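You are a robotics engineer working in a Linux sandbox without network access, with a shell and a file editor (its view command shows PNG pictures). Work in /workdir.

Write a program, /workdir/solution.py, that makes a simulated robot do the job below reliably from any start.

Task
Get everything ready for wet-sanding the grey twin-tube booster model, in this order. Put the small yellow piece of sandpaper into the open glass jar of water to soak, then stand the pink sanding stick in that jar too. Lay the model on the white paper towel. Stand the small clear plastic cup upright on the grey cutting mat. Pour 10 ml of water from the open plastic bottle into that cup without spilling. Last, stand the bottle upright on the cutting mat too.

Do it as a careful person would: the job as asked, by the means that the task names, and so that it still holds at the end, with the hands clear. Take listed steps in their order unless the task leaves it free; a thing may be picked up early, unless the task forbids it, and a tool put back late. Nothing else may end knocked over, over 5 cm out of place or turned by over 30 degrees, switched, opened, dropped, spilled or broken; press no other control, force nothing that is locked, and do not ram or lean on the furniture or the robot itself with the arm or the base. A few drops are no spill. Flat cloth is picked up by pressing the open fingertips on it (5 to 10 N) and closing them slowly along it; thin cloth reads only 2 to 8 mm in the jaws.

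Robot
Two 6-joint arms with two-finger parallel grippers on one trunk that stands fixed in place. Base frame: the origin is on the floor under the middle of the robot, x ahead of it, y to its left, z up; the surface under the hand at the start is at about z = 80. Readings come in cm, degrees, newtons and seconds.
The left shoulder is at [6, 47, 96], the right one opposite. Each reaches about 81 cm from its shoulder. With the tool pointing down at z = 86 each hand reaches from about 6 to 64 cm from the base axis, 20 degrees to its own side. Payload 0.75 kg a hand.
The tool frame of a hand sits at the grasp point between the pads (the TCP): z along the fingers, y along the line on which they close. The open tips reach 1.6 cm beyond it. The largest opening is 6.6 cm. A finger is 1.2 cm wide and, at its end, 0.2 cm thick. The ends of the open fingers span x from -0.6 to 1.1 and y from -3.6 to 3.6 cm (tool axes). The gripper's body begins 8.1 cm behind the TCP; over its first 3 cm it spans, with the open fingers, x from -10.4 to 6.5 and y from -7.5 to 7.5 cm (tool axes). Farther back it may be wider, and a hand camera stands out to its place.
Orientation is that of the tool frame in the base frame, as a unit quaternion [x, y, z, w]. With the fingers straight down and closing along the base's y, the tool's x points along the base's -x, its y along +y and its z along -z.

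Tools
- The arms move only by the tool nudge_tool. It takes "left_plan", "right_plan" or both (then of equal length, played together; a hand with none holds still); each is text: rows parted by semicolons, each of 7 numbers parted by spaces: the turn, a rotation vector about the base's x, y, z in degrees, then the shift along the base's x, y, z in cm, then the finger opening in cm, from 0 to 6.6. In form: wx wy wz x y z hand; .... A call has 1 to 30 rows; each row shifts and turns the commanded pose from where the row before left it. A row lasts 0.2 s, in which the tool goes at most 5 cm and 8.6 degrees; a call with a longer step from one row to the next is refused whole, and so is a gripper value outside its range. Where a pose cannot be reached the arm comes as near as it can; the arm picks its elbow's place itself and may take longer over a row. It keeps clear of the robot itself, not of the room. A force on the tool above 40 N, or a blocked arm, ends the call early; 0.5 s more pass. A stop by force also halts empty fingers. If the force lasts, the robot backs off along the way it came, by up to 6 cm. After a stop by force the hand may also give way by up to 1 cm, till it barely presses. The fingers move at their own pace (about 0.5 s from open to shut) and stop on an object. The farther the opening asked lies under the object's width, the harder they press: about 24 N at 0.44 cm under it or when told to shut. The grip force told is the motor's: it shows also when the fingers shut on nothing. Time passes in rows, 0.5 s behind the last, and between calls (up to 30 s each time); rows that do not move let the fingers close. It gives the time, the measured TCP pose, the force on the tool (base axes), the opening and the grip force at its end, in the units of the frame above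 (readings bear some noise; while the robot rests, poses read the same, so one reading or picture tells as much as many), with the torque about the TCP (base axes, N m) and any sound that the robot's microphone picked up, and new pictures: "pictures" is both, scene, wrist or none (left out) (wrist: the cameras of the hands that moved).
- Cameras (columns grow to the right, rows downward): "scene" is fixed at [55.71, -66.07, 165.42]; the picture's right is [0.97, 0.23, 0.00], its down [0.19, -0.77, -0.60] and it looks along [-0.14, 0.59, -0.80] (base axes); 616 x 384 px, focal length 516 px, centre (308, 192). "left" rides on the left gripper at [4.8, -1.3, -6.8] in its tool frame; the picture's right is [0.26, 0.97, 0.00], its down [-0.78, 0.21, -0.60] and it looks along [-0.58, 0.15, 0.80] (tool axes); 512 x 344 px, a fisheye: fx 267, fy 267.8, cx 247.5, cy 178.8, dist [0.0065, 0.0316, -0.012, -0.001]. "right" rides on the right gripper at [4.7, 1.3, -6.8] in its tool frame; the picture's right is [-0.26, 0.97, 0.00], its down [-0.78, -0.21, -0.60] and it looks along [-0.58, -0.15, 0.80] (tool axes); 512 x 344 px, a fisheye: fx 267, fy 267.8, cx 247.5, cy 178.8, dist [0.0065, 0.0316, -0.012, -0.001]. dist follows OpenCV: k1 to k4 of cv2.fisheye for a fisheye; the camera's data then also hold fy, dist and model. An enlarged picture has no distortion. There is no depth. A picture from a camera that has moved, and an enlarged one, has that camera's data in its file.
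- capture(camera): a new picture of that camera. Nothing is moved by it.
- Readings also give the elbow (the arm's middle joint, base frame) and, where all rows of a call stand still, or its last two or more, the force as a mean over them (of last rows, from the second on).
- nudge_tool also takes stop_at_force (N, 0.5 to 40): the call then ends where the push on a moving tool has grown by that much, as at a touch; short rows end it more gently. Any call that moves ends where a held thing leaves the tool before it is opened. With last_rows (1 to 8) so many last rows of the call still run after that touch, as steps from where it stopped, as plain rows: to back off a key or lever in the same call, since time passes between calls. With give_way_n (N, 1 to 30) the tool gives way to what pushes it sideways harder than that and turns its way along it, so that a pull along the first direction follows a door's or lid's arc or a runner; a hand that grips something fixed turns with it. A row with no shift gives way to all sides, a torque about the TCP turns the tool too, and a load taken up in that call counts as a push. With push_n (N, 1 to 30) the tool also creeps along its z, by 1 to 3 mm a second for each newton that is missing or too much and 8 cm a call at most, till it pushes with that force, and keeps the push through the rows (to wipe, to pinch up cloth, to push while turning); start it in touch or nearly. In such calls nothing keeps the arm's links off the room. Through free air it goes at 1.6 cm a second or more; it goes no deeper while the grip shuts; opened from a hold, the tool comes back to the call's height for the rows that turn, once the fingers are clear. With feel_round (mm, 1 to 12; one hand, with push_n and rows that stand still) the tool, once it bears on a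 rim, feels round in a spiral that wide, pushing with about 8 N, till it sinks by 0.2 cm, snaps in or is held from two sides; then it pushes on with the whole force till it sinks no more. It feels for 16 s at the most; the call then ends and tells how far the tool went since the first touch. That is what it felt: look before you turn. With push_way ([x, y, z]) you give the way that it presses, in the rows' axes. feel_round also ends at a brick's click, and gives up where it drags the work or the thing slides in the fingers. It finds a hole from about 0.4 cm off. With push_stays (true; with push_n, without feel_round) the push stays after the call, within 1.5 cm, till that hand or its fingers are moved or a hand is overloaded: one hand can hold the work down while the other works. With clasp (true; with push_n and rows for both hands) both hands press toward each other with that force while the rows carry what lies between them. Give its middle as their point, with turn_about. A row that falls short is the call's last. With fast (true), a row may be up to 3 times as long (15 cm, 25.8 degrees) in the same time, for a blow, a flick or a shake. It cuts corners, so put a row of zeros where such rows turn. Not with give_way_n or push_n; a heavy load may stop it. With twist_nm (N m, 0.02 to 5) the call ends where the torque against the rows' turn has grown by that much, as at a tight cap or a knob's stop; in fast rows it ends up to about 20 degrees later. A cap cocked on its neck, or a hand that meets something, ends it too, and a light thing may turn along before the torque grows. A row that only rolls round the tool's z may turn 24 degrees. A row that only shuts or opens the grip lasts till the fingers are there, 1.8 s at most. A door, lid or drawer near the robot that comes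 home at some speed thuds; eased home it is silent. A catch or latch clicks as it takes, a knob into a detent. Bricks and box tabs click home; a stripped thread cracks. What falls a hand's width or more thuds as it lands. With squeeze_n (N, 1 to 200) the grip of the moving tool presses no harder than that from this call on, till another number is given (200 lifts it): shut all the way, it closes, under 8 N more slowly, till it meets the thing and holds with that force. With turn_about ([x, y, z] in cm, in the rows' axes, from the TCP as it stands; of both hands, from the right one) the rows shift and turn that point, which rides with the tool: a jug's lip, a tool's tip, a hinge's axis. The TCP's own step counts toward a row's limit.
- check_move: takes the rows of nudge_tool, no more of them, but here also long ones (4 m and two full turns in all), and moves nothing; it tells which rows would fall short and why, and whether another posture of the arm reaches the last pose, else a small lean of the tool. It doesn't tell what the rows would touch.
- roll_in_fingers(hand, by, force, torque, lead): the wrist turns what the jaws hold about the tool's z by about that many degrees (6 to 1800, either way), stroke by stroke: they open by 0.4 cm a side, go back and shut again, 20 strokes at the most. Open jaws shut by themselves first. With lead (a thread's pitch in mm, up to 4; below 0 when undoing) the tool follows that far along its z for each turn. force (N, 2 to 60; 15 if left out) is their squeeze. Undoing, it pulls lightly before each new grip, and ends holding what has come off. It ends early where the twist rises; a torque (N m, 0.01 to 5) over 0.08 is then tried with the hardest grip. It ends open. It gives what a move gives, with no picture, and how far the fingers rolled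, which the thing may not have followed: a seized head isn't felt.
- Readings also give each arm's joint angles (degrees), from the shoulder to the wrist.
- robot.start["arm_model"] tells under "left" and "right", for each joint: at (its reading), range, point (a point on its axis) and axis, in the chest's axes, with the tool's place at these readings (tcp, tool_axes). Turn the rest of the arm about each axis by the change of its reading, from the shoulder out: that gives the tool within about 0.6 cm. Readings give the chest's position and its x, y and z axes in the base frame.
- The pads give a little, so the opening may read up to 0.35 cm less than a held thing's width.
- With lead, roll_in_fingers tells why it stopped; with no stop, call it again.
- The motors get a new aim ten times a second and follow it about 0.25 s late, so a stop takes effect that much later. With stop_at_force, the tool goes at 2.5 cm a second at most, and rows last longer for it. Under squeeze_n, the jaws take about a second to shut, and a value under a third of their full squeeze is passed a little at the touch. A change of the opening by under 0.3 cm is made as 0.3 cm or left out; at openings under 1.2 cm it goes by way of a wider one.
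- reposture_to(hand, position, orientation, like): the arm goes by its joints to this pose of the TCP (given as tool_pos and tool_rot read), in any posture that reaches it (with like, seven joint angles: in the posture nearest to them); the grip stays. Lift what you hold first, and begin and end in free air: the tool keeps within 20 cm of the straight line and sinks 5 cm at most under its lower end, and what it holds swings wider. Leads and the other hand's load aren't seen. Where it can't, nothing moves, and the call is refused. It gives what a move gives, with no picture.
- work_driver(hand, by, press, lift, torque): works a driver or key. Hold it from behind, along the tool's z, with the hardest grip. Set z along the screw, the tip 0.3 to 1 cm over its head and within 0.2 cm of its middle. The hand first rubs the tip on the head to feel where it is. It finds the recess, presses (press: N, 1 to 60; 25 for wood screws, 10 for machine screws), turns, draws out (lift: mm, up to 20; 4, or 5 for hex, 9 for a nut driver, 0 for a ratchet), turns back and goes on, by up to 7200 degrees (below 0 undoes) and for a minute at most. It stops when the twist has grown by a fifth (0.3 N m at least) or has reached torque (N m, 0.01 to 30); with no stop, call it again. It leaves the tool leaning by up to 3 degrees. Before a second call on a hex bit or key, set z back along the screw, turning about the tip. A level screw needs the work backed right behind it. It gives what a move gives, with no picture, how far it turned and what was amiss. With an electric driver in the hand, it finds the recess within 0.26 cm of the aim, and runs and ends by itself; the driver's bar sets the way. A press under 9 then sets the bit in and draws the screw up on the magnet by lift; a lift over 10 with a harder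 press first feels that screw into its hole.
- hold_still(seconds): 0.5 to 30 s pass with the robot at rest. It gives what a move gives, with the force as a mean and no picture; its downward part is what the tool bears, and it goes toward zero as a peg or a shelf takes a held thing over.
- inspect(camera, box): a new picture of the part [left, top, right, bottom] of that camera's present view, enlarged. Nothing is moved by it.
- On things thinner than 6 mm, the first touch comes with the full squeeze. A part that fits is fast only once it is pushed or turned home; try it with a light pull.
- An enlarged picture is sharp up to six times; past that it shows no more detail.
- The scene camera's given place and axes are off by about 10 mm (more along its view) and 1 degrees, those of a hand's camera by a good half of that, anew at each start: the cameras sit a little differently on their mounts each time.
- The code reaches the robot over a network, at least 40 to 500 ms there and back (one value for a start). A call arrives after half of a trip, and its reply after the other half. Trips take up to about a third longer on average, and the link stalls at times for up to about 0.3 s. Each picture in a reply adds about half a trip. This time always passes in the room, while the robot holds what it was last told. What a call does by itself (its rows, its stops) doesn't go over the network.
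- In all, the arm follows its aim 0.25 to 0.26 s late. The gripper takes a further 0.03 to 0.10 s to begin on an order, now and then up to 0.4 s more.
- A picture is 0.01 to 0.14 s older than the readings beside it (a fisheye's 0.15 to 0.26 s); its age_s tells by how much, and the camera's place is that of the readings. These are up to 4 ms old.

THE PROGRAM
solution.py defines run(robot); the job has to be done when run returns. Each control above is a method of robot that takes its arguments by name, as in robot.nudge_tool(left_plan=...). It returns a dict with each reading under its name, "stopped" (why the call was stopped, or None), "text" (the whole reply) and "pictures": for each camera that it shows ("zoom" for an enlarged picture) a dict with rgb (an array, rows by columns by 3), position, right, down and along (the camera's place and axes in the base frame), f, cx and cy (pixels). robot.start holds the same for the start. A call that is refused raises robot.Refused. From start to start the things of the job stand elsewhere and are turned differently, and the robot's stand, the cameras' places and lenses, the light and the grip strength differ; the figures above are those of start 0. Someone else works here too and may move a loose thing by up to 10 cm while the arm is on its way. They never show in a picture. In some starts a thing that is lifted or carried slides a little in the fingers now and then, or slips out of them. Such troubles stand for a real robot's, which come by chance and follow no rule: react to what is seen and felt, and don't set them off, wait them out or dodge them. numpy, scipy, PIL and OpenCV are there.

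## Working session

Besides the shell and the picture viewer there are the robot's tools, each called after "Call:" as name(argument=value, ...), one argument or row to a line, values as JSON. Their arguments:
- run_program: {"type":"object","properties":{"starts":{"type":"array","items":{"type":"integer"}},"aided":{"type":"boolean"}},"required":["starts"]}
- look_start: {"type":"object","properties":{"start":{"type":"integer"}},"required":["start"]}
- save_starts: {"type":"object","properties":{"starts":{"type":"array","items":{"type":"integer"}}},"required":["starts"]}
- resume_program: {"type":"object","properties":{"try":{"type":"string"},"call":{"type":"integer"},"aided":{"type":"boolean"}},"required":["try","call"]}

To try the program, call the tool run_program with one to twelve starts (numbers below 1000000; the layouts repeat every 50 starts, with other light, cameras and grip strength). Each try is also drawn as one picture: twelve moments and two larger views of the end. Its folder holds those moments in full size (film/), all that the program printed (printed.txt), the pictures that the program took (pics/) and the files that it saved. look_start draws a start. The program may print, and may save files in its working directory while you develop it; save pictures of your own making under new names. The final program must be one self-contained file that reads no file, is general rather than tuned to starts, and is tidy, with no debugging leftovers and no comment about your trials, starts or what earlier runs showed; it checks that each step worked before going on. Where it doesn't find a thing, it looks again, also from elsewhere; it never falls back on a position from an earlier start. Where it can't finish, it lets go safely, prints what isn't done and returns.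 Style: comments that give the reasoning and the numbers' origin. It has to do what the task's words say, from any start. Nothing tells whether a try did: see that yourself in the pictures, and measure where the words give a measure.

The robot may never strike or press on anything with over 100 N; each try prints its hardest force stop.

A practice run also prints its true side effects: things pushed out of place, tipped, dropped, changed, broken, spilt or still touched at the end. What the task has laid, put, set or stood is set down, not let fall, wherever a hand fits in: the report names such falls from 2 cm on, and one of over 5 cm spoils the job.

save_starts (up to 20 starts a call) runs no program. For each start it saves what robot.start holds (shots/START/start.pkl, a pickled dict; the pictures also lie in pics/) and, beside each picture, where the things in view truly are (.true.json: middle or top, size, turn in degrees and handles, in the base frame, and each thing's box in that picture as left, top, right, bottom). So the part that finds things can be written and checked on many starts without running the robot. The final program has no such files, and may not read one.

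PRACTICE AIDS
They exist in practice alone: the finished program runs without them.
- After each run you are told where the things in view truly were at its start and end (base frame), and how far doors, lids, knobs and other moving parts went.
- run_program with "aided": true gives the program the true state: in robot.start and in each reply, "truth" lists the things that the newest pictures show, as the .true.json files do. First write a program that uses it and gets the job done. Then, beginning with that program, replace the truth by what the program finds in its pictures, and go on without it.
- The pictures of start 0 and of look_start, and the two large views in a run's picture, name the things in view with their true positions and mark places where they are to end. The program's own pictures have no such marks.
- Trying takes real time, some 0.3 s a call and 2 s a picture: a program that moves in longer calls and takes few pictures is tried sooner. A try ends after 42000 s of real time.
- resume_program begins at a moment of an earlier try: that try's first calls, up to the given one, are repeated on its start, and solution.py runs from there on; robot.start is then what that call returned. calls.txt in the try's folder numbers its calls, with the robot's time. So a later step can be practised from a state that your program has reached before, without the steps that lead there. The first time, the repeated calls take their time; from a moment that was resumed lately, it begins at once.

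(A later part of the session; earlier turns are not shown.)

```bash
cd /workdir; cat src/g_plan.py src/h_look.py
```

```text
# ---------------------------------------------------------------- planning

LOOK_BACK = 10.0  # from this far before a grasp the hand camera sees the thing clear of the fingers
LIP_ABOVE = 2.0   # over the cup's rim in pouring; the ring hangs 0.4 cm lower, and a dip takes off 0.9 more


def tips_at(point, axes):
    """Tool poses whose lowest fingertip corner (the tips span x from 0 to 0.8) is at the point."""
    corner = np.zeros(axes.shape[:-1]) + [0, 0, TIP]
    corner[..., 0] = np.clip(0.4 - 4 * axes[..., 2, 0], 0, 0.8)
    return Pose(point - (axes @ corner[..., None])[..., 0], axes)


@dataclass
class Grasps:
    """Ways to take a thing: tool poses in its frame, each with a cost, and how the fingers are set."""
    poses: Pose
    cost: np.ndarray
    opening: float
    width: tuple      # what the fingers may read when they hold it
    squeeze: float


def lengthwise_grasps(offsets, height, least_lean):
    """Across a long thing, that far behind its middle, the fingers leaning toward the other end."""
    end, offset, lean, roll = combinations((0, 180), offsets, range(least_lean, 41, 5), (0, 180))
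    poses = tips_at(-offset[:, None] * heading(end) + height * UP, leaning(end, lean, roll))
    return poses, (40 - lean) / 60 + (max(offsets) - offset) / 8


def paper_grasps():
    # Pinched across its curl it folds lengthwise. Taken by one end, at a lean, it can enter the jar
    # end first: flat, its 5.8 cm diagonal would not pass the 5 cm mouth.
    return Grasps(*lengthwise_grasps([1.4], 0.0, 5), 2.6, (0.06, 0.9), 24)


def stick_grasps():
    # Taken near one end at a lean, so that the hand is above the jar and not level when it stands upright.
    return Grasps(*lengthwise_grasps([2.8, 4.6], 0.12, 0), 3.6, (1.4, 2.15), 12)


def model_grasps():
    # Both tubes are wider than the hand, so one finger goes into the 1.4 cm gap between them;
    # with the tips 0.8 cm below the tubes' axes it is 0.6 cm thick there.
    side, end, lean, roll = combinations((-1, 1), (0, 180), range(0, 51, 10), (0, 180))
    axes = leaning(end, lean, roll)
    grip = np.outer(side, Y) * TUBE_OFFSET + UP * TUBE_HEIGHT
    return Grasps(Pose(grip - axes @ [0.4, 0, TIP - 0.8], axes), lean / 150, 3.85, (2.5, 3.4), 15)


def cup_grasps():
    # By the rim, so that it hangs level; it weighs 0.2 N with its water and is thin.
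    toward, lean, roll = combinations(range(0, 360, 15), range(0, 61, 10), (0, 180))
    axes = leaning(toward, lean, roll)
    return Grasps(Pose(UP * (CUP.height - 0.3) - axes @ [0.35, 0, 0.1], axes), lean / 150, 6.4, (3.3, 4.9), 4)


def bottle_grasps():
    # From the side, low on the label and so near the water's weight, with the camera under the hand.
    toward, lean, height = combinations(range(0, 360, 10), (65, 72, 78, 84), (7.0, 8.2))
    axes = leaning(toward, lean)
    return Grasps(Pose(np.outer(height, UP) - axes @ [0.35, 0, -0.3], axes), (90 - lean) / 150 + (height - 7) / 12,
                  WIDE_OPEN, (4.9, 6.45), 18)


def same_wrist(q, other):
    """Whether the hand can go from one posture to the other with only a turn about the vertical."""
    return (np.abs(q - other)[..., [3, 5]] < 150).all(-1)


def pouring(cup, toward, twist, tilt):
    """The bottle's pose when tilted toward an azimuth, its lip as low over the cup as its foot allows."""
    angle, tilted = np.radians(tilt), spin(2, toward) @ spin(1, tilt)
    foot = BOTTLE.height * np.cos(angle) + (BOTTLE.size[0] / 2 - LIP[0]) * np.sin(angle)
    height = np.maximum(foot + np.interp(tilt, (0, 20, 50, 70), (4.3, 2.5, 2.5, 1.7)), CUP.height + LIP_ABOVE)
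    back = np.interp(tilt, (0, 40), (7.0, 0.7))  # the stream leaves the lip forward
    lip = cup.pose.p + np.multiply.outer(height, UP) - np.asarray(back)[..., None] * heading(toward)
    return Pose(lip - tilted @ LIP, tilted @ spin(2, twist))


class Planner:
    """Chooses grasps and goals. A hold is the tool's pose in the frame of the thing that it holds.

    Each goal comes with its worth: about 1 with room and reach to spare, below IMPOSSIBLE if there is none.
    """

    def __init__(self, bench):
        self.bench, self.things = bench, bench.things
        self.paper_spots = np.zeros((0, 3))  # where the paper lies in the jar, from the jar's foot
        self.paper_sunk = True
        self.vacant = []                     # places on the bare bench from which things were taken

    def pick_comfort(self, arm, thing, grasps):
        return self.bench.comfort(arm, [((thing.pose @ grasps.poses).backed(back), grasps.opening, None,
                                         [thing.name, BENCH]) for back in (0, 3, 6, LOOK_BACK)])

    def choose(self, thing, grasps, goal):
        """Worth, arm and hold that are best both for picking up and for goal(arm, hold, posture) afterwards."""
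        options = []
        for arm in self.bench.arms:
            comfort = self.pick_comfort(arm, thing, grasps)
            options += [(comfort[k] - grasps.cost[k], k, arm) for k in np.flatnonzero(comfort > 0)]
        best = (IMPOSSIBLE, None, None)
        for rank, (worth, k, arm) in enumerate(sorted(options, key=lambda option: -option[0])):
            if worth <= best[0] or (rank > 40 and best[1]):
                break
            hold = grasps.poses[k]
            worth = min(worth, goal(arm, hold, arm.solve(thing.pose @ hold))[1] - grasps.cost[k])
            if worth > best[0]:
                best = (worth, arm, hold)
        return best

    def place_comfort(self, arm, kind, hold, goals, opening, wrist, handled=()):
        """Comfort of setting a thing down at goals, brought level from a posture, and of drawing the hand back."""
        poses, handled = goals @ hold, [kind.name, BENCH, *handled]
        load = kind.at(hold.inverse()).points
        return same_wrist(arm.solve(poses), wrist) * self.bench.comfort(arm, [
            (poses, opening, load, handled), (poses.shifted(4 * UP), opening, load, handled),
            (poses.backed(6), opening, None, handled)])

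    def paper_goal(self, arm, hold, _):
        """The paper's pose when its free end hangs steeply into the jar, the fingers in the middle of the mouth."""
        toward, lean, roll = combinations(range(0, 360, 15), range(0, 31, 5), (0, 180))
        # This deep the fingers, once opened, keep 0.5 cm from the rim. If they strike it, water splashes out.
        poses = (Pose(self.things[JAR.name].pose.p + JAR.height * UP, leaning(toward, lean, roll))
                 @ flat_pose(-0.3, 0, np.interp(lean, (0, 30), (2.0, 1.0)) - TIP))
        comfort = self.bench.comfort(arm, [(poses.shifted(up * UP), 2.5, None, [JAR.name, PAPER.name])
                                           for up in (0, 4, 9)])
        goals = poses @ hold.inverse()
        # The fingers leant toward the free end when they took it.
        slope = np.degrees(np.arcsin(-goals.R[:, 2, 0] * np.sign(hold.R[0, 2])))
        k, worth = best_option(comfort * (slope > 15), np.maximum(55 - slope, 0) / 40 + lean / 150)
        return goals[k], worth

    def stick_goal(self, arm, hold, _):
        """The stick's pose leaning in the jar, a little steeper than it comes to rest there (33 degrees)."""
        jar, lower = self.things[JAR.name], -np.sign(hold.p[0])
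        toward, lean = combinations(range(0, 360, 10), (-24, 24))
        axes = spin(2, toward) @ spin(1, 90 + lean) @ spin(2, 90 - 90 * lower)
        aside = heading(toward) * np.sign(lean)[:, None]
        foot = jar.pose.p - 1.5 * aside + (JAR_FLOOR + 0.2) * UP
        goals = Pose(foot - axes @ [lower * STICK.size[0] / 2, 0, STICK.height / 2], axes)
        poses = goals @ hold
        comfort = self.bench.comfort(arm, [(stage, 3.6, None, [STICK.name]) for stage in (
            poses, poses.backed(6), poses.shifted(1.5 * aside + 11 * UP))])
        # Its top should stay out of the way of the hands that come for the other things.
        # Its foot is better off beside the paper than on it, unless that has yet to be pushed under.
        top = jar.pose.p + 5.5 * aside
        crowding = sum(np.maximum(1 - norm((top - self.things[kind.name].pose.p)[:, :2]) / 18, 0)
                       for kind in (CUP, BOTTLE, MODEL))
        on_paper = (norm((self.paper_spots + 1.5 * aside[:, None])[..., :2]) < 1).sum(1) / 80
        on_paper = on_paper if self.paper_sunk else 1 - on_paper
        k, worth = best_option(comfort, crowding / 2 + on_paper / 2 + (1 + poses.R[:, 2, 2]) / 4)
        return goals[k], worth

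    def model_goal(self, arm, hold, wrist):
        end, askew = combinations((0, 180), (-10, 0, 10))
        goals = self.things[TOWEL.name].pose @ flat_pose(0, 0, 0.1, end + askew)
        k, worth = best_option(self.place_comfort(arm, MODEL, hold, goals, 3.9, wrist, [TOWEL.name]),
                               np.abs(askew) / 50)
        return goals[k], worth

    def mat_spots(self):
        """Places for a vessel on the mat, and what each costs: well inside its edges is best."""
        inside = combinations(np.arange(3.3, 16, 1.6), np.arange(4.8, 24, 1.6)).T
        corner = np.sign((self.bench.left.shoulder - self.bench.mat.p) @ self.bench.mat.R)[:2]
        spots = self.bench.mat.place(np.c_[(MAT_HALF - inside) * corner, np.zeros(len(inside))])
        return spots, 0.25 * (inside < (4, 6)).sum(1)

    def vessel_goal(self, kind, spots, costs, arm, hold, wrist):
        """The best of these spots, and the vessel's turn there."""
        spot, aside = combinations(range(len(spots)), range(-60, 61, 10))
        spots, costs = spots[spot.astype(int)], costs[spot.astype(int)]
        goals = Pose(spots, spin(2, azimuth(spots - arm.shoulder) + aside - azimuth(hold.R[:, 2])))
        k, worth = best_option(self.place_comfort(arm, kind, hold, goals, WIDE_OPEN, wrist), costs)
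        return goals[k], worth

    def cup_goal(self):
        """The goal function for the cup. Both arms must reach it there, one to pour and one to watch."""
        spots, costs = self.mat_spots()
        strains = []
        for arm in self.bench.arms:
            # Beyond 66 cm from the shoulder the ways to tilt the bottle run out, beyond 74 cm the views from above.
            far, other_far = (norm((spots - one.shoulder)[:, :2]) for one in (arm, self.bench.other(arm)))
            ways = (self.pick_comfort(arm, self.things[BOTTLE.name], bottle_grasps()) > 0.5).sum()
            strains.append((np.maximum(far - 66, 0) + np.maximum(other_far - 74, 0)) / 4 + far / 100
                           + 0.8 * max(1 - ways / 40, 0))
        costs = costs + np.min(strains, 0)
        best = np.argsort(costs)[:24]
        return partial(self.vessel_goal, CUP, spots[best], costs[best] - costs.min())

    def bottle_goal(self, arm, hold, wrist):
        spots, costs = self.mat_spots()
        gap = self.things[CUP.name].distance(spots)
        best = np.argsort(np.where(gap > 4.8, norm(spots - arm.shoulder) + gap, np.inf))[:12]
        return self.vessel_goal(BOTTLE, spots[best], costs[best], arm, hold, wrist)

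    def relay_goal(self, thing, grasps, goal):
        """The goal function for a vessel that no hand can take to its goal at once: of the places that other
        things have left free, the best one to go on from.
        """
        costs = []
        for spot in self.vacant:
            self.things[thing.name] = thing.at(flat_pose(*spot))
            costs.append(1 - self.choose(self.things[thing.name], grasps, goal)[0])
        self.things[thing.name] = thing
        return partial(self.vessel_goal, thing, np.array(self.vacant), np.array(costs))

    def pour_goal(self, arm, hold, wrist):
        """The way to tilt the bottle, and its twist about its own axis."""
        # Tilted mostly sideways the bottle lies on a finger and cannot swing between the pads,
        # and the hand's roll alone can dose the water.
        toward, aside = combinations(range(0, 360, 10), (-90, -75, -60, -45, 45, 60, 75, 90))
        twist, load, stages = aside - azimuth(hold.R[:, 2]), BOTTLE.at(hold.inverse()).points, []
        for tilt in (0, 20, 40, 60, 75, 85, 96):
            poses = pouring(self.things[CUP.name], toward, twist, tilt) @ hold
            stages += [(poses, WIDE_OPEN, None, [BOTTLE.name]), (poses, WIDE_OPEN, load, [BOTTLE.name, CUP.name, BENCH])]
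        comfort = self.bench.comfort(arm, stages) * same_wrist(arm.solve(stages[0][0]), wrist)
        k, worth = best_option(comfort, (90 - np.abs(aside)) / 150)
        return (toward[k], twist[k]), worth

    def pour_and_stand(self, arm, hold, wrist):
        goal, worth = self.bottle_goal(arm, hold, wrist)
        if worth > IMPOSSIBLE:
            worth = min(worth + 0.3, self.pour_goal(arm, hold, wrist)[1])
        return goal, worth if worth > -0.15 else IMPOSSIBLE - 1  # keep a little spare, as the bottle may slide


# ---------------------------------------------------------------- looking

WORK_AREA = ((21, 76), (-56, 34))  # x and y of the bench within the hands' reach
TILES = list(itertools.product((34, 58), (-40, -17, 6, 24)))  # middles of overlapping close-ups that cover it
# Where the hands look down for what the scene camera does not show. The second sweep fills the first one's gaps.
SWEEPS = ([(44, 10), (38, -34), (36, -10), (58, -12)], [(30, 18), (56, 14), (28, 2), (28, -22), (48, -22), (56, -40)])
UNSEEN = Thing("things not yet seen", (200, 200, BOTTLE.height), pose=flat_pose(0, 0, TABLE))
DISPLACED = 12.0  # someone may move a thing by 10 cm


def around(thing, reach):
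    return [(middle - reach, middle + reach) for middle in thing.pose.p[:2]]


class Lookout:
    """Keeps bench.things in line with what the cameras show."""

    def __init__(self, bench):
        self.bench, self.things = bench, bench.things

    def floor(self, x, y):
        local = (np.stack(np.broadcast_arrays(x, y, MAT_TOP), -1) - self.bench.mat.p) @ self.bench.mat.R
        return np.where((np.abs(local[..., :2]) < MAT_HALF).all(-1), MAT_TOP, TABLE)

    def place(self, x, y, yaw):
        return flat_pose(x, y, self.floor(x, y), yaw)

    def views(self, point, radius):
        """Close-ups from where the cameras are. A hand camera's aim is good to 0.6 degrees, so only near ones count."""
        return self.bench.close_ups(point, radius,
                                    [SCENE] + [arm for arm in self.bench.arms if norm(arm.pose.p - point) < 35])

    def from_above(self, point, radius, slant=10):
        """A close-up by the nearest free hand's camera, which is brought over a point for it; none if it cannot be."""
        arm = min(self.bench.arms, key=lambda arm: (arm.held is not None, norm(point - arm.shoulder)))
        if not self.bench.other(arm).held:
            self.bench.park(self.bench.other(arm))
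        wanted = point + np.vstack([circle(share * radius, 0, 8) for share in (0, 0.35, 0.7)])
        posture = self.bench.viewpoint(arm, wanted, slant)
        if posture is None or self.bench.route(arm, arm.q, posture, HIGH - 3) is None:
            return []
        arm.opening = WIDE_OPEN
        self.bench.travel(arm, posture)
        arm.rest()
        return self.bench.close_ups(point, radius, [arm])

    def search(self, kind, views, area, ruled_out=()):
        """The thing where these views show it best in an area (x and y ranges), and the evidence for it."""
        gap = 0.7 if kind.size[0] > 20 else 0.5
        yaws = np.arange(-90, 90, 2 * gap * kind.turning) if kind.turning else np.zeros(1)
        yaws += azimuth(kind.pose.R[:, 0]) if kind.pose else 0  # its two ends look alike, so keep them as they were
        tried = combinations(*(np.arange(low, high, 2 * gap if kind.turning else gap) for low, high in area), yaws).T
        for point in ruled_out:
            tried = tried[norm(tried[:, :2] - point[:2]) > 3]
        # The water in one vessel must not be taken for another's.
        vessels = [thing for name, thing in self.things.items() if thing.profile and name != kind.name]
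        views = [(view if kind.name == BOTTLE.name else without_blue(view)).without(vessels) for view in views]
        best, sure = fit_outline(views, kind.outline, self.place, tried, (1, 1, kind.turning), (gap, 0.25, 0.12), 5)
        return kind.at(self.place(*best)), sure

    def refine(self, thing, views, gaps=(0.25, 0.12)):
        """The same within a centimetre of where it is taken to be."""
        start = (*thing.pose.p[:2], azimuth(thing.pose.R[:, 0]))
        best, sure = fit_outline(views, thing.outline, self.place, start, (1, 1, thing.turning), gaps)
        return thing.at(self.place(*best)), sure

    def track(self, kind, views, trim=True):
        """Follow a thing that was moved, or else trim its place; whether these views show it is returned."""
        thing = self.things[kind.name]
        views = [view for view in views if thing.sight(view)[2] < -0.3]  # a grazing look does not tell how far off it is
        stayed, for_stayed = self.refine(thing, views)
        moved, for_moved = self.search(thing, views, around(thing, DISPLACED))
        note("track", name=kind.name, views=views, thing=thing, stayed=(stayed, for_stayed), moved=(moved, for_moved))
        if for_moved > 1.2 * max(thing.sure, for_stayed):
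            print(f"the {kind.name} is {norm(moved.pose.p - thing.pose.p):.1f} cm from where it was taken to be")
            self.things[kind.name] = moved
            return True
        if for_stayed > 0.85 * thing.sure:
            self.things[kind.name] = stayed if trim else thing
            return True
        # Half hidden or in glare it shows less, but still more than any other place does.
        return for_stayed > max(0.55 * thing.sure, 0.9 * for_moved)

    def glance(self, point, kind=None, arm=None):
        """Look round a point from where the cameras are, for the tall things and for this one.

        The camera of the arm that is to handle it moves with the fingers, so it has the last word, except on
        the distance along its line of sight.
        """
        views = self.views(point, 17)
        for tall in (BOTTLE, JAR):
            if tall.name in self.things and tall is not kind:
                self.track(tall, views, trim=False)
        seen = kind is not None and self.track(kind, views)
        if kind and arm:
            thing = self.things[kind.name]
            own = self.bench.close_ups(thing.middle, norm(thing.size) / 2 + 1.5, [arm])
            close, for_close = self.refine(thing, own, (0.25, 0.12, 0.07))
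            note("own", name=kind.name, views=own, thing=thing, stayed=(close, for_close))
            if for_close > 0.85 * thing.sure:
                sight = thing.sight(own[0])
                self.things[kind.name] = close.at(close.pose.shifted(
                    (thing.pose.p - close.pose.p) @ sight * at_height(sight, 0)))
                return True
        return seen

    def discover(self, kind, views, area):
        """Whether a thing is found in these views. The likeliest places get a closer look, unless one is beyond doubt."""
        ruled_out = []
        for _ in range(3):
            found, sure = self.search(kind, views, area, ruled_out)
            note("survey", name=kind.name, views=views, moved=(found, sure))
            if sure < 0.6 * kind.sure:
                break
            if sure < 1.3 * kind.sure:
                closer = self.from_above(found.middle, norm(kind.size) / 2 + 3)
                found, sure = self.search(found, views + closer, around(found, 5))
                note("closer", name=kind.name, views=closer, moved=(found, sure))
            if sure > 1.2 * kind.sure:
                self.things[kind.name] = found
                return True
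            ruled_out.append(found.pose.p)
        return False

    def survey(self, kinds):
        """Find things anywhere in reach. Meanwhile the hands stay above the tallest."""
        self.bench.park_both()
        self.things[UNSEEN.name] = UNSEEN
        views = self.bench.close_ups(at_height(np.mean(WORK_AREA, 1), TABLE), 45, [SCENE])
        for tile in TILES:
            views += self.bench.close_ups(at_height(tile, TABLE + 3), 18, [SCENE])
        try:
            for sweep in ([], *SWEEPS):
                for spot in sweep:
                    views += self.from_above(at_height(spot, TABLE + 3), 17)
                kinds = [kind for kind in kinds if not self.discover(kind, views, WORK_AREA)]
                if not kinds:
                    return
        finally:
            del self.things[UNSEEN.name]
        raise Trouble("not to be seen: " + ", ".join(kind.name for kind in kinds))

    def find(self, kind):
        """Look for a thing from above where it was last, from the side, and failing that everywhere."""
        thing, views = self.things[kind.name], []
        for slant in (10, 35):
            views += self.from_above(thing.middle, 17, slant) + self.bench.close_ups(thing.middle, 17, [SCENE])
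            if self.track(kind, views):
                return
        self.survey([thing])

    def confirm(self, kind):
        self.bench.park_both()
        if not self.glance(self.things[kind.name].middle, kind):
            self.find(kind)

    def gauge(self, arm):
        """See how the held thing sits now: it may slide along its length and swing between the pads.

        The bottle's ring does not tell a swing about the pads from a slip along the fingers. A swing about its
        foot lies halfway between the two.
        """
        held, tool = arm.held, arm.pose
        length, pivot = held.pose.R[:, np.argmax(held.size)], held.pose.p * bool(held.profile)

        def shifted(slide, swing):
            return Pose(pivot, spin(1, swing)) @ Pose(held.pose.p - pivot + np.multiply.outer(slide, length), held.pose.R)

        views = self.views((tool @ held.pose).place(held.outline[0].points).mean(0), 9 if held.profile else 13)
        before = evidence(views, held.outline, tool @ shifted(np.zeros(1), np.zeros(1)), 0.12)[0]
        tried = combinations(np.arange(-4, 4.1, 0.5), np.arange(-28, 29, 2)).T
        best, sure = fit_outline(views, held.outline, lambda *numbers: tool @ shifted(*numbers), tried, (1, 5),
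                                 (0.4, 0.25, 0.12), 2)
        note("gauge", name=held.name, views=views, thing=held.at(tool @ held.pose), best=best, before=before,
             moved=(held.at(tool @ shifted(*best)), sure))
        if sure > max(held.sure, 1.15 * before):
            arm.held = held.at(shifted(*best))

    def paper_in_jar(self):
        """Where the paper shows in the jar, from the jar's foot (None if it does not), and whether it has sunk."""
        for slant in (0, 20):
            for view in self.from_above(self.things[JAR.name].middle, 7, slant):
                self.track(JAR, [view] + self.bench.close_ups(self.things[JAR.name].middle, 17, [SCENE]))
                jar = self.things[JAR.name]
                spots, sunk = paper_in_water(view, jar)
                note("paper", views=[view], thing=jar, spots=spots, sunk=sunk)
                if len(spots) > 50:  # two square centimetres: about what it shows when it stands on edge
                    return spots - jar.pose.p, sunk
        return None, False

    def stick_in_jar(self):
        """The stick as it leans in the jar, its foot at the wall; None if it is not seen so."""
        def place(toward, lean):
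            axes = spin(2, toward) @ spin(1, 90 + lean)
            foot = self.things[JAR.name].pose.p - 2.1 * heading(toward) + (JAR_FLOOR + 0.2) * UP
            return Pose(foot - axes @ [STICK.size[0] / 2, 0, STICK.height / 2], axes)

        for slant in (None, 15, 40):
            middle = self.things[JAR.name].pose.p + 7 * UP
            views = self.views(middle, 11) if slant is None else self.from_above(middle, 11, slant)
            tried = combinations(range(0, 360, 6), range(20, 41, 4)).T
            best, sure = fit_outline(views, STICK.outline, place, tried, (9, 5), (0.4, 0.25), 2)
            note("stick", views=views, moved=(STICK.at(place(*best)), sure), best=best)
            if sure > 0.4:
                return STICK.at(place(*best))
        return None
```

```bash
cd /workdir; cat src/i_pour.py src/j_job.py
```

```text
# ---------------------------------------------------------------- pouring

DOSE = 10.0       # ml
SAFE_TILT = 50.0  # even a bottle that is full to its shoulder holds its water up to here
REST_BELOW = 3.5  # between dips the bottle rests this many degrees short of pouring


class Pour:
    """Doses water from the held bottle in short dips, while the other hand's camera reads the level in the cup.

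    A reading comes over a second late, which at up to 10 ml a second is too late to stop a running stream by.
    """

    def __init__(self, lookout, planner, arm):
        self.lookout, self.bench, self.things = lookout, lookout.bench, lookout.things
        self.arm, self.watcher = arm, self.bench.other(arm)
        (self.toward, self.twist), worth = planner.pour_goal(arm, arm.hold, arm.q)
        if worth < IMPOSSIBLE:
            raise Trouble("there is no way to tilt the bottle over the cup")
        self.tilt = self.before = self.poured = 0.0

    @property
    def cup(self):
        return self.things[CUP.name]

    def postures(self, tilts):
        return self.arm.solve(pouring(self.cup, self.toward, self.twist, tilts) @ self.arm.hold)

    def tilt_to(self, tilt, pace):
        path = self.postures(np.linspace(self.tilt, tilt, int(abs(tilt - self.tilt) / 2) + 2))
        if np.isnan(path).any():
            raise Trouble("the bottle cannot be tilted as planned")
        self.tilt = tilt
        self.arm.follow(path, pace)

    def take_places(self):
        """The bottle goes beside the cup, and the camera where it sees into the cup past the bottle's neck."""
        self.bench.travel(self.arm, self.postures(0.0), lowest=0, upright=True, pace=0.7)
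        shoulder = pouring(self.cup, self.toward, self.twist, np.array([70, 85])).place(circle(2.2, 12, 6))
        wanted = np.vstack([self.cup.pose.place(np.vstack([circle(0, 2, 6), circle(2.6, 3.8, 12)])), *shoulder])
        posture = self.bench.viewpoint(
            self.watcher, wanted, 25, lambda bearing: np.maximum(np.abs(wrap(bearing - self.toward)) - 95, 0) / 20,
            self.postures(np.arange(0, 97, 12)))
        if posture is None:
            raise Trouble("the free hand's camera cannot see into the cup")
        self.watcher.opening = WIDE_OPEN
        self.bench.travel(self.watcher, posture)

    def cup_view(self):
        views = self.bench.close_ups(self.cup.middle, 4.5, [self.watcher])
        if not views:
            raise Trouble("the cup is out of the camera's view")
        return views[0]

    def content(self, view):
        """The millilitres in the cup. As neither cup nor camera moves, their errors drop out of the differences."""
        level, content, clear = cup_content(view, self.cup)
        note("level", views=[view], thing=self.cup, level=level, content=content, clear=clear, tilt=self.tilt)
        if clear < 0.5 or content < self.before + self.poured - 2.5:
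            raise Trouble("the water in the cup is not to be seen as it was")
        self.things[CUP.name] = replace(self.cup, outline=cup_outline(level))
        return content

    def true_tilt(self):
        return np.degrees(np.arccos(self.arm.load.pose.R[2, 2]))

    def aim_lip(self, tilt):
        """Tilt the bottle, and trim it till its blue ring shows that the lip is where it should be."""
        for attempt in range(TRIES):
            if attempt or not 0 <= tilt - self.tilt < 2:  # a small step is left to the dip
                self.tilt_to(tilt, 0.5)
            bottle = self.arm.load
            views = self.bench.close_ups(bottle.pose.p + 13 * bottle.pose.R[:, 2], 7, [self.watcher])

            def place(x, y):
                return Pose(bottle.pose.p + np.stack([x, y, 0 * x], -1), np.broadcast_to(bottle.pose.R, x.shape + (3, 3)))

            shift, sure = fit_outline(views, BOTTLE.outline, place, combinations(*[np.arange(-4, 4.1, 0.4)] * 2).T,
                                      (1, 1), (0.3, 0.15))
            if sure > 0.35:
                self.arm.held = bottle.at(self.arm.pose.inverse() @ bottle.pose.shifted([*shift, 0]))
            planned = pouring(self.cup, self.toward, self.twist, self.tilt)
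            miss = norm((self.arm.load.pose.place(RING[None]) - planned.place(RING[None]))[0, :2])
            note("ring", views=views, thing=bottle, moved=(self.arm.load, sure), best=shift, miss=miss, tilt=self.true_tilt())
            if miss < 0.6:
                return
        raise Trouble("the bottle's lip does not stay over the cup")

    def dip(self, tilt):
        """Dip the bottle to a tilt for 0.4 s, by the hand's roll alone, which has the least friction of all joints.

        Then a second passes: while the water in the cup is rippled, it reads a millilitre low.
        """
        arm = self.arm
        roll = (tilt - self.true_tilt()) / (arm.pose.R[:, 2] @ np.cross(UP, heading(self.toward)))
        aim = arm.aim.copy()
        aim[5] = arm.read_q[5] + roll + arm.leads(arm.q)[int(roll > 0), 5] - arm.extra_lead[int(roll > 0), 5]
        arm.send(arm.aim + np.outer([0.5, 1, 1, 0.5] + [0] * 6, aim - arm.aim))

    def run(self, amount):
        held, view, peak = self.arm.held, self.cup_view(), SAFE_TILT
        self.things[CUP.name] = self.lookout.refine(self.cup, [view], (0.25, 0.12, 0.07))[0]
        self.before = self.content(view)
        try:
            while amount - self.poured > 0.6:
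                if peak > 100:
                    raise Trouble("no more water comes from the bottle")
                self.aim_lip(peak - REST_BELOW)
                self.dip(peak)
                gain = self.content(self.cup_view()) - self.before - self.poured
                self.poured += gain
                note("dip", peak=peak, gain=gain, poured=self.poured)
                if self.poured < 1:
                    # The fill is unknown, so feel for it, in strides that lower the lip by 0.13 cm against the
                    # middle of the water's surface. The first dip that pours then brings 3 ml at the most.
                    peak += np.interp(peak, (60, 75, 87), (2.2, 1.3, 1.0))
                else:
                    # Each 12 ml that have left put off the flow by a degree; a degree more adds 3 ml to a dip.
                    wanted = np.clip(0.6 * (amount - self.poured), 0.6, 1.8)
                    peak += gain / 12 + np.clip((wanted - gain) / 3, -0.6, 0.35)
        finally:
            self.tilt_to(0, 0.8)
            self.arm.held = held
# ---------------------------------------------------------------- the job

NEAR = 5.5  # from this far before a grasp the fingertips are still clear of even the bottle
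LIFT = 4.0  # things are carried low, in case they slip


class Job:
    def __init__(self, robot):
        self.bench = Bench(robot)
        self.things = self.bench.things
        self.lookout, self.planner = Lookout(self.bench), Planner(self.bench)
        self.grasps = self.origin = None  # of the thing that was last picked up
        self.cup_spot = np.zeros(3)       # where the cup was stood, in reach of both arms
        self.poured = 0.0

    def changed(self, planned):
        """Whether anything has turned out to be elsewhere than a plan took it to be."""
        return any(self.things[name].strayed(thing) > 1.5 for name, thing in planned.items())

    # -- picking up

    def approach(self, arm, kind, hold, trusting):
        """Bring the hand near its grasp in stages, looking again at each. False if a new plan is needed."""
        planned = dict(self.things)
        for back, height in ((LOOK_BACK, HIGH - 3), (LOOK_BACK, 0), (NEAR, 0)):
            pose = self.bench.raised(arm, (self.things[kind.name].pose @ hold).backed(back), height)
            if back == NEAR:
                arm.line(pose, 0.6)
            else:
                self.bench.travel(arm, pose, height)
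            arm.rest()
            seen = self.lookout.glance(self.things[kind.name].middle, kind, arm)
            lost = not (seen or trusting or height)
            if lost or self.changed(planned):
                arm.line(arm.pose.backed(LOOK_BACK - back), 0.6)
                if lost:
                    self.lookout.find(kind)
                return False
        return True

    def close_on(self, arm, thing, hold):
        pose = thing.pose @ hold
        arm.line(pose.backed(2.5), 0.4)
        arm.settle(pose.backed(2.5))
        arm.line(pose, 0.3, free=False)
        note("at", name=thing.name, miss=arm.pose.p - pose.p, thing=thing)
        if norm(arm.pose.p - pose.p) > 0.9:
            arm.line(pose.backed(NEAR), 0.4, free=False)
            raise Trouble(f"the fingers were held up on their way round the {thing.name}")
        if thing.name != PAPER.name:
            arm.grip(0, 6, squeeze_n=self.grasps.squeeze)
            return
        # Flat stuff comes up if the fingertips press on it while they close slowly.
        for opening in (2.6, 2.3, 2.0, 1.6, 1.2, 0):
            try:
                arm.grip(opening, 2, push_n=5, push_way=[0, 0, -1])
            except Trouble:
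                pass  # as the paper folds the grip slackens, which the robot takes for a loss; the width will tell

    def holds(self, arm):
        return self.grasps.width[0] < arm.width < self.grasps.width[1]

    def take(self, kind, grasps, goal, relay=True):
        """Pick a thing up so that it can be brought to goal(arm, hold, posture); the arm is returned."""
        trusting = False
        for _ in range(2 * TRIES):
            thing = self.things[kind.name]
            _, arm, hold = self.planner.choose(thing, grasps, goal)
            if arm is None and relay and kind.profile:
                aside, relay = self.planner.relay_goal(thing, grasps, goal), False
                self.set_down(self.take(kind, grasps, aside, False), aside)
                continue
            if arm is None:
                raise Trouble(f"no hand can get at the {kind.name}")
            self.bench.park(self.bench.other(arm))
            arm.opening = grasps.opening
            if self.approach(arm, kind, hold, trusting):
                break
            trusting = self.things[kind.name].strayed(thing) < 1.5
        else:
            raise Trouble(f"the {kind.name} does not stay where it is seen")
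        self.grasps, self.origin = grasps, self.things[kind.name]
        self.close_on(arm, self.origin, hold)
        if kind is PAPER:  # it slides along with the pressing fingertips, and its sides hang below them
            arm.held = FOLDED_PAPER.at(hold.inverse() @ flat_pose(0, 0, -0.45))
        else:
            arm.held = self.origin.at(arm.pose.inverse() @ self.origin.pose)
        del self.things[kind.name]
        note("width", name=kind.name, width=arm.width, side=arm.side)
        if self.holds(arm):
            arm.line((self.origin.pose @ hold).shifted(LIFT * UP), 0.4, free=kind is not PAPER)
            if kind is PAPER:
                arm.reposture(arm.q)  # the pressing has shifted the commanded pose by an unknown amount
        self.check_hold(arm)
        return arm

    def check_hold(self, arm):
        arm.rest()
        note("width", name=arm.held.name, width=arm.width, side=arm.side)
        if not self.holds(arm):
            raise Trouble(f"the {arm.held.name} is not in the fingers, which read {arm.width:.2f} cm")
        note("held", name=arm.held.name, thing=arm.load, tool=arm.pose)
        if arm.held.name in (STICK.name, BOTTLE.name):
            self.lookout.gauge(arm)

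    # -- putting down

    def carry(self, arm, goal, before, target=None):
        """Bring the held thing to before(its pose at the goal), till a look there changes nothing.

        Its pose at the goal is returned. That goes with the target, if there is one.
        """
        trusting = target is not JAR  # the hand often hides the towel, and a miss there does no harm
        for _ in range(TRIES):
            planned, held = dict(self.things), arm.held
            pose, worth = goal(arm, arm.hold, arm.q)
            if worth < IMPOSSIBLE:
                raise Trouble(f"the {held.name} cannot be brought to its place as it is held")
            self.bench.travel(arm, before(pose) @ arm.hold, lowest=0, upright=target is not JAR, pace=0.7)
            self.check_hold(arm)
            seen = self.lookout.glance(self.things[target.name].middle if target else pose.p, target, arm)
            if not (seen or trusting):
                # Get out of the way, and let the other cameras look.
                self.bench.travel(arm, self.origin.pose.shifted(LIFT * UP) @ arm.hold, lowest=0, pace=0.7)
                self.lookout.find(target)
                self.bench.park(self.bench.other(arm))
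                trusting = not self.changed(planned)
            elif not self.changed(planned) and arm.held.strayed(held) < 1.5:
                return self.things[target.name].pose @ planned[target.name].pose.inverse() @ pose if target else pose
        raise Trouble(f"the place for the {arm.held.name} keeps changing")

    def let_go(self, arm, opening):
        thing, arm.held = arm.load, None
        arm.grip(opening, 4)
        self.things[thing.name] = thing
        arm.line(arm.pose.backed(7), 0.5, free=False)

    def set_down(self, arm, goal, target=None):
        pose = self.carry(arm, goal, lambda pose: pose.shifted(LIFT * UP), target)
        arm.line(pose.shifted(2 * UP) @ arm.hold, 0.4)
        arm.line(pose.shifted(-0.2 * UP) @ arm.hold, 0.2, free=False)
        name = arm.held.name
        note("down", name=name, miss=arm.load.pose.p - pose.p)
        self.let_go(arm, self.grasps.opening)
        self.things[name] = self.things[name].at(pose)

    def put_in_jar(self, arm, goal, opening):
        def over_mouth(pose):
            """From here a straight line to the pose takes the lower end through the middle of the mouth."""
            length, _, height = arm.held.size
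            end = pose.p + pose.R @ [-np.sign(pose.R[2, 0]) * length / 2, 0, height / 2]
            to_mouth = self.things[JAR.name].pose.p + JAR.height * UP - end
            return pose.shifted(to_mouth * (1 + 2.0 / to_mouth[2]))

        for _ in range(TRIES):
            pose = self.carry(arm, goal, over_mouth, JAR)
            arm.settle(over_mouth(pose) @ arm.hold, 0.15)
            note("over", name=arm.held.name, thing=arm.load, tool=arm.pose, jar=self.things[JAR.name], goal=pose)
            arm.line(pose @ arm.hold, 0.3, free=False)
            note("in", name=arm.held.name, miss=arm.pose.p - (pose @ arm.hold).p)
            if arm.pose.p[2] - (pose @ arm.hold).p[2] < 1.0:
                self.let_go(arm, opening)
                return
            arm.line(over_mouth(pose) @ arm.hold, 0.3, free=False)
        raise Trouble(f"the {arm.held.name} is held up on its way into the jar")

    def put_back(self, arm):
        """Set the held thing down where it was taken from, or failing that right where it is."""
        try:
            self.set_down(arm, lambda *_: (self.origin.pose, 1))
        except Trouble:
            if arm.held:
                load = arm.load
                drop = load.points[:, 2].min() - self.lookout.floor(*load.pose.p[:2])
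                arm.line(arm.pose.shifted(-drop * UP), 0.2, free=False)
                self.let_go(arm, self.grasps.opening)

    def recover(self):
        """Leave both hands empty and parked."""
        for arm in sorted(self.bench.arms, key=lambda arm: arm.held is not None):
            if arm.held:
                arm.rest()
                if self.holds(arm):
                    self.put_back(arm)
                else:
                    below = arm.load.pose.p
                    self.let_go(arm, self.grasps.opening)
                    self.things[self.origin.name] = self.origin.at(Pose(at_height(below, TABLE), self.origin.pose.R))
            self.bench.park(arm)

    # -- the steps, each followed by its check

    def soak_paper(self):
        arm = self.take(PAPER, paper_grasps(), self.planner.paper_goal)
        self.planner.vacant.append(self.origin.pose.p)
        self.put_in_jar(arm, self.planner.paper_goal, 1.2)

    def paper_soaks(self):
        spots, sunk = self.lookout.paper_in_jar()
        if spots is None:
            return False
        if not sunk:
            print("the sandpaper is in the jar, but not all of it is under water")
        self.planner.paper_spots, self.planner.paper_sunk = spots, sunk
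        del self.things[PAPER.name]
        return True

    def stand_stick(self):
        arm = self.take(STICK, stick_grasps(), self.planner.stick_goal)
        self.planner.vacant.append(self.origin.pose.p)
        self.put_in_jar(arm, self.planner.stick_goal, self.grasps.opening)

    def stick_stands(self):
        stick = self.lookout.stick_in_jar()
        if stick:
            self.things[STICK.name] = stick
        return stick is not None

    def lay_model(self):
        self.set_down(self.take(MODEL, model_grasps(), self.planner.model_goal), self.planner.model_goal, TOWEL)

    def model_lies(self):
        self.lookout.confirm(MODEL)
        self.lookout.glance(self.things[TOWEL.name].middle, TOWEL)
        on_towel = self.things[TOWEL.name].pose.inverse().place(self.things[MODEL.name].points)
        return (np.abs(on_towel[:, :2]) < np.array(TOWEL.size[:2]) / 2 + 0.5).all()

    def stand_cup(self):
        goal = self.planner.cup_goal()
        arm = self.take(CUP, cup_grasps(), goal)
        self.planner.vacant.append(self.origin.pose.p)
        self.set_down(arm, goal)
        self.cup_spot = self.things[CUP.name].pose.p

    def on_mat(self, kind):
        self.lookout.confirm(kind)
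        on_mat = self.bench.mat.inverse().place(self.things[kind.name].points)
        return (np.abs(on_mat[:, :2]) < MAT_HALF + 0.3).all()

    def pour_and_stand_bottle(self):
        pours = DOSE - self.poured > 1
        if pours and not (self.on_mat(CUP) and norm(self.things[CUP.name].pose.p - self.cup_spot) < 3):
            self.attempt(CUP, self.stand_cup, partial(self.on_mat, CUP))
        arm = self.take(BOTTLE, bottle_grasps(), self.planner.pour_and_stand if pours else self.planner.bottle_goal)
        if pours:
            self.pour(arm)
        self.set_down(arm, self.planner.bottle_goal)

    def pour(self, arm):
        for _ in range(TRIES):
            if arm.hold.p[2] > LABEL_TOP:
                raise Trouble("the bottle has slid too far down in the fingers")
            planned, held = dict(self.things), arm.held
            pour = Pour(self.lookout, self.planner, arm)
            pour.take_places()
            self.check_hold(arm)
            if not self.lookout.glance(self.things[CUP.name].middle, CUP, pour.watcher):
                raise Trouble("the cup is not to be seen where it was")
            if not self.changed(planned) and arm.held.strayed(held) < 1.5:
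                break
        else:
            raise Trouble("the place for pouring keeps changing")
        try:
            pour.run(DOSE - self.poured)
        finally:
            self.poured += pour.poured
        print(f"poured {self.poured:.1f} ml")
        self.bench.park(pour.watcher)

    def attempt(self, kind, step, done):
        """Do a step till its check holds, tidying up and looking for the thing anew after each mishap."""
        for _ in range(TRIES):
            try:
                step()
            except Trouble as trouble:
                print(f"trying again, as {trouble}")
                self.recover()
            if done():
                return
            self.lookout.find(kind)
        raise Trouble(f"{TRIES} tries with the {kind.name} failed")

    def steps(self):
        """For each step: the thing, how it is done, and its check."""
        return [(PAPER, self.soak_paper, self.paper_soaks),
                (STICK, self.stand_stick, self.stick_stands),
                (MODEL, self.lay_model, self.model_lies),
                (CUP, self.stand_cup, partial(self.on_mat, CUP)),
                (BOTTLE, self.pour_and_stand_bottle, lambda: self.on_mat(BOTTLE) and DOSE - self.poured < 1)]

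    def work(self, left):
        """Do the steps that are left, striking each off. What stands loose is checked once more at the end."""
        for step in self.steps()[-len(left):]:
            self.attempt(*step)
            print("done:", left.pop(0))
        left.append("the last check")
        for kind, step, done in self.steps()[2:]:
            if not done():
                self.attempt(kind, step, done)
        left.clear()


def run(robot):
    left = ["sandpaper into the jar", "sanding stick into the jar", "model onto the towel", "cup onto the mat",
            "10 ml into the cup, bottle onto the mat"]
    job = None
    try:
        job = Job(robot)
        job.bench.calibrate()
        job.lookout.survey([BOTTLE, JAR, CUP, MODEL, STICK, PAPER, TOWEL])
        job.work(left)
    except (Trouble, robot.Refused) as trouble:
        print(f"giving up, as {trouble}\nnot done: " + "; ".join(left))
    try:
        if job:
            job.recover()
    except (Trouble, robot.Refused) as trouble:
        print(f"the hands could not be cleared, as {trouble}")
```

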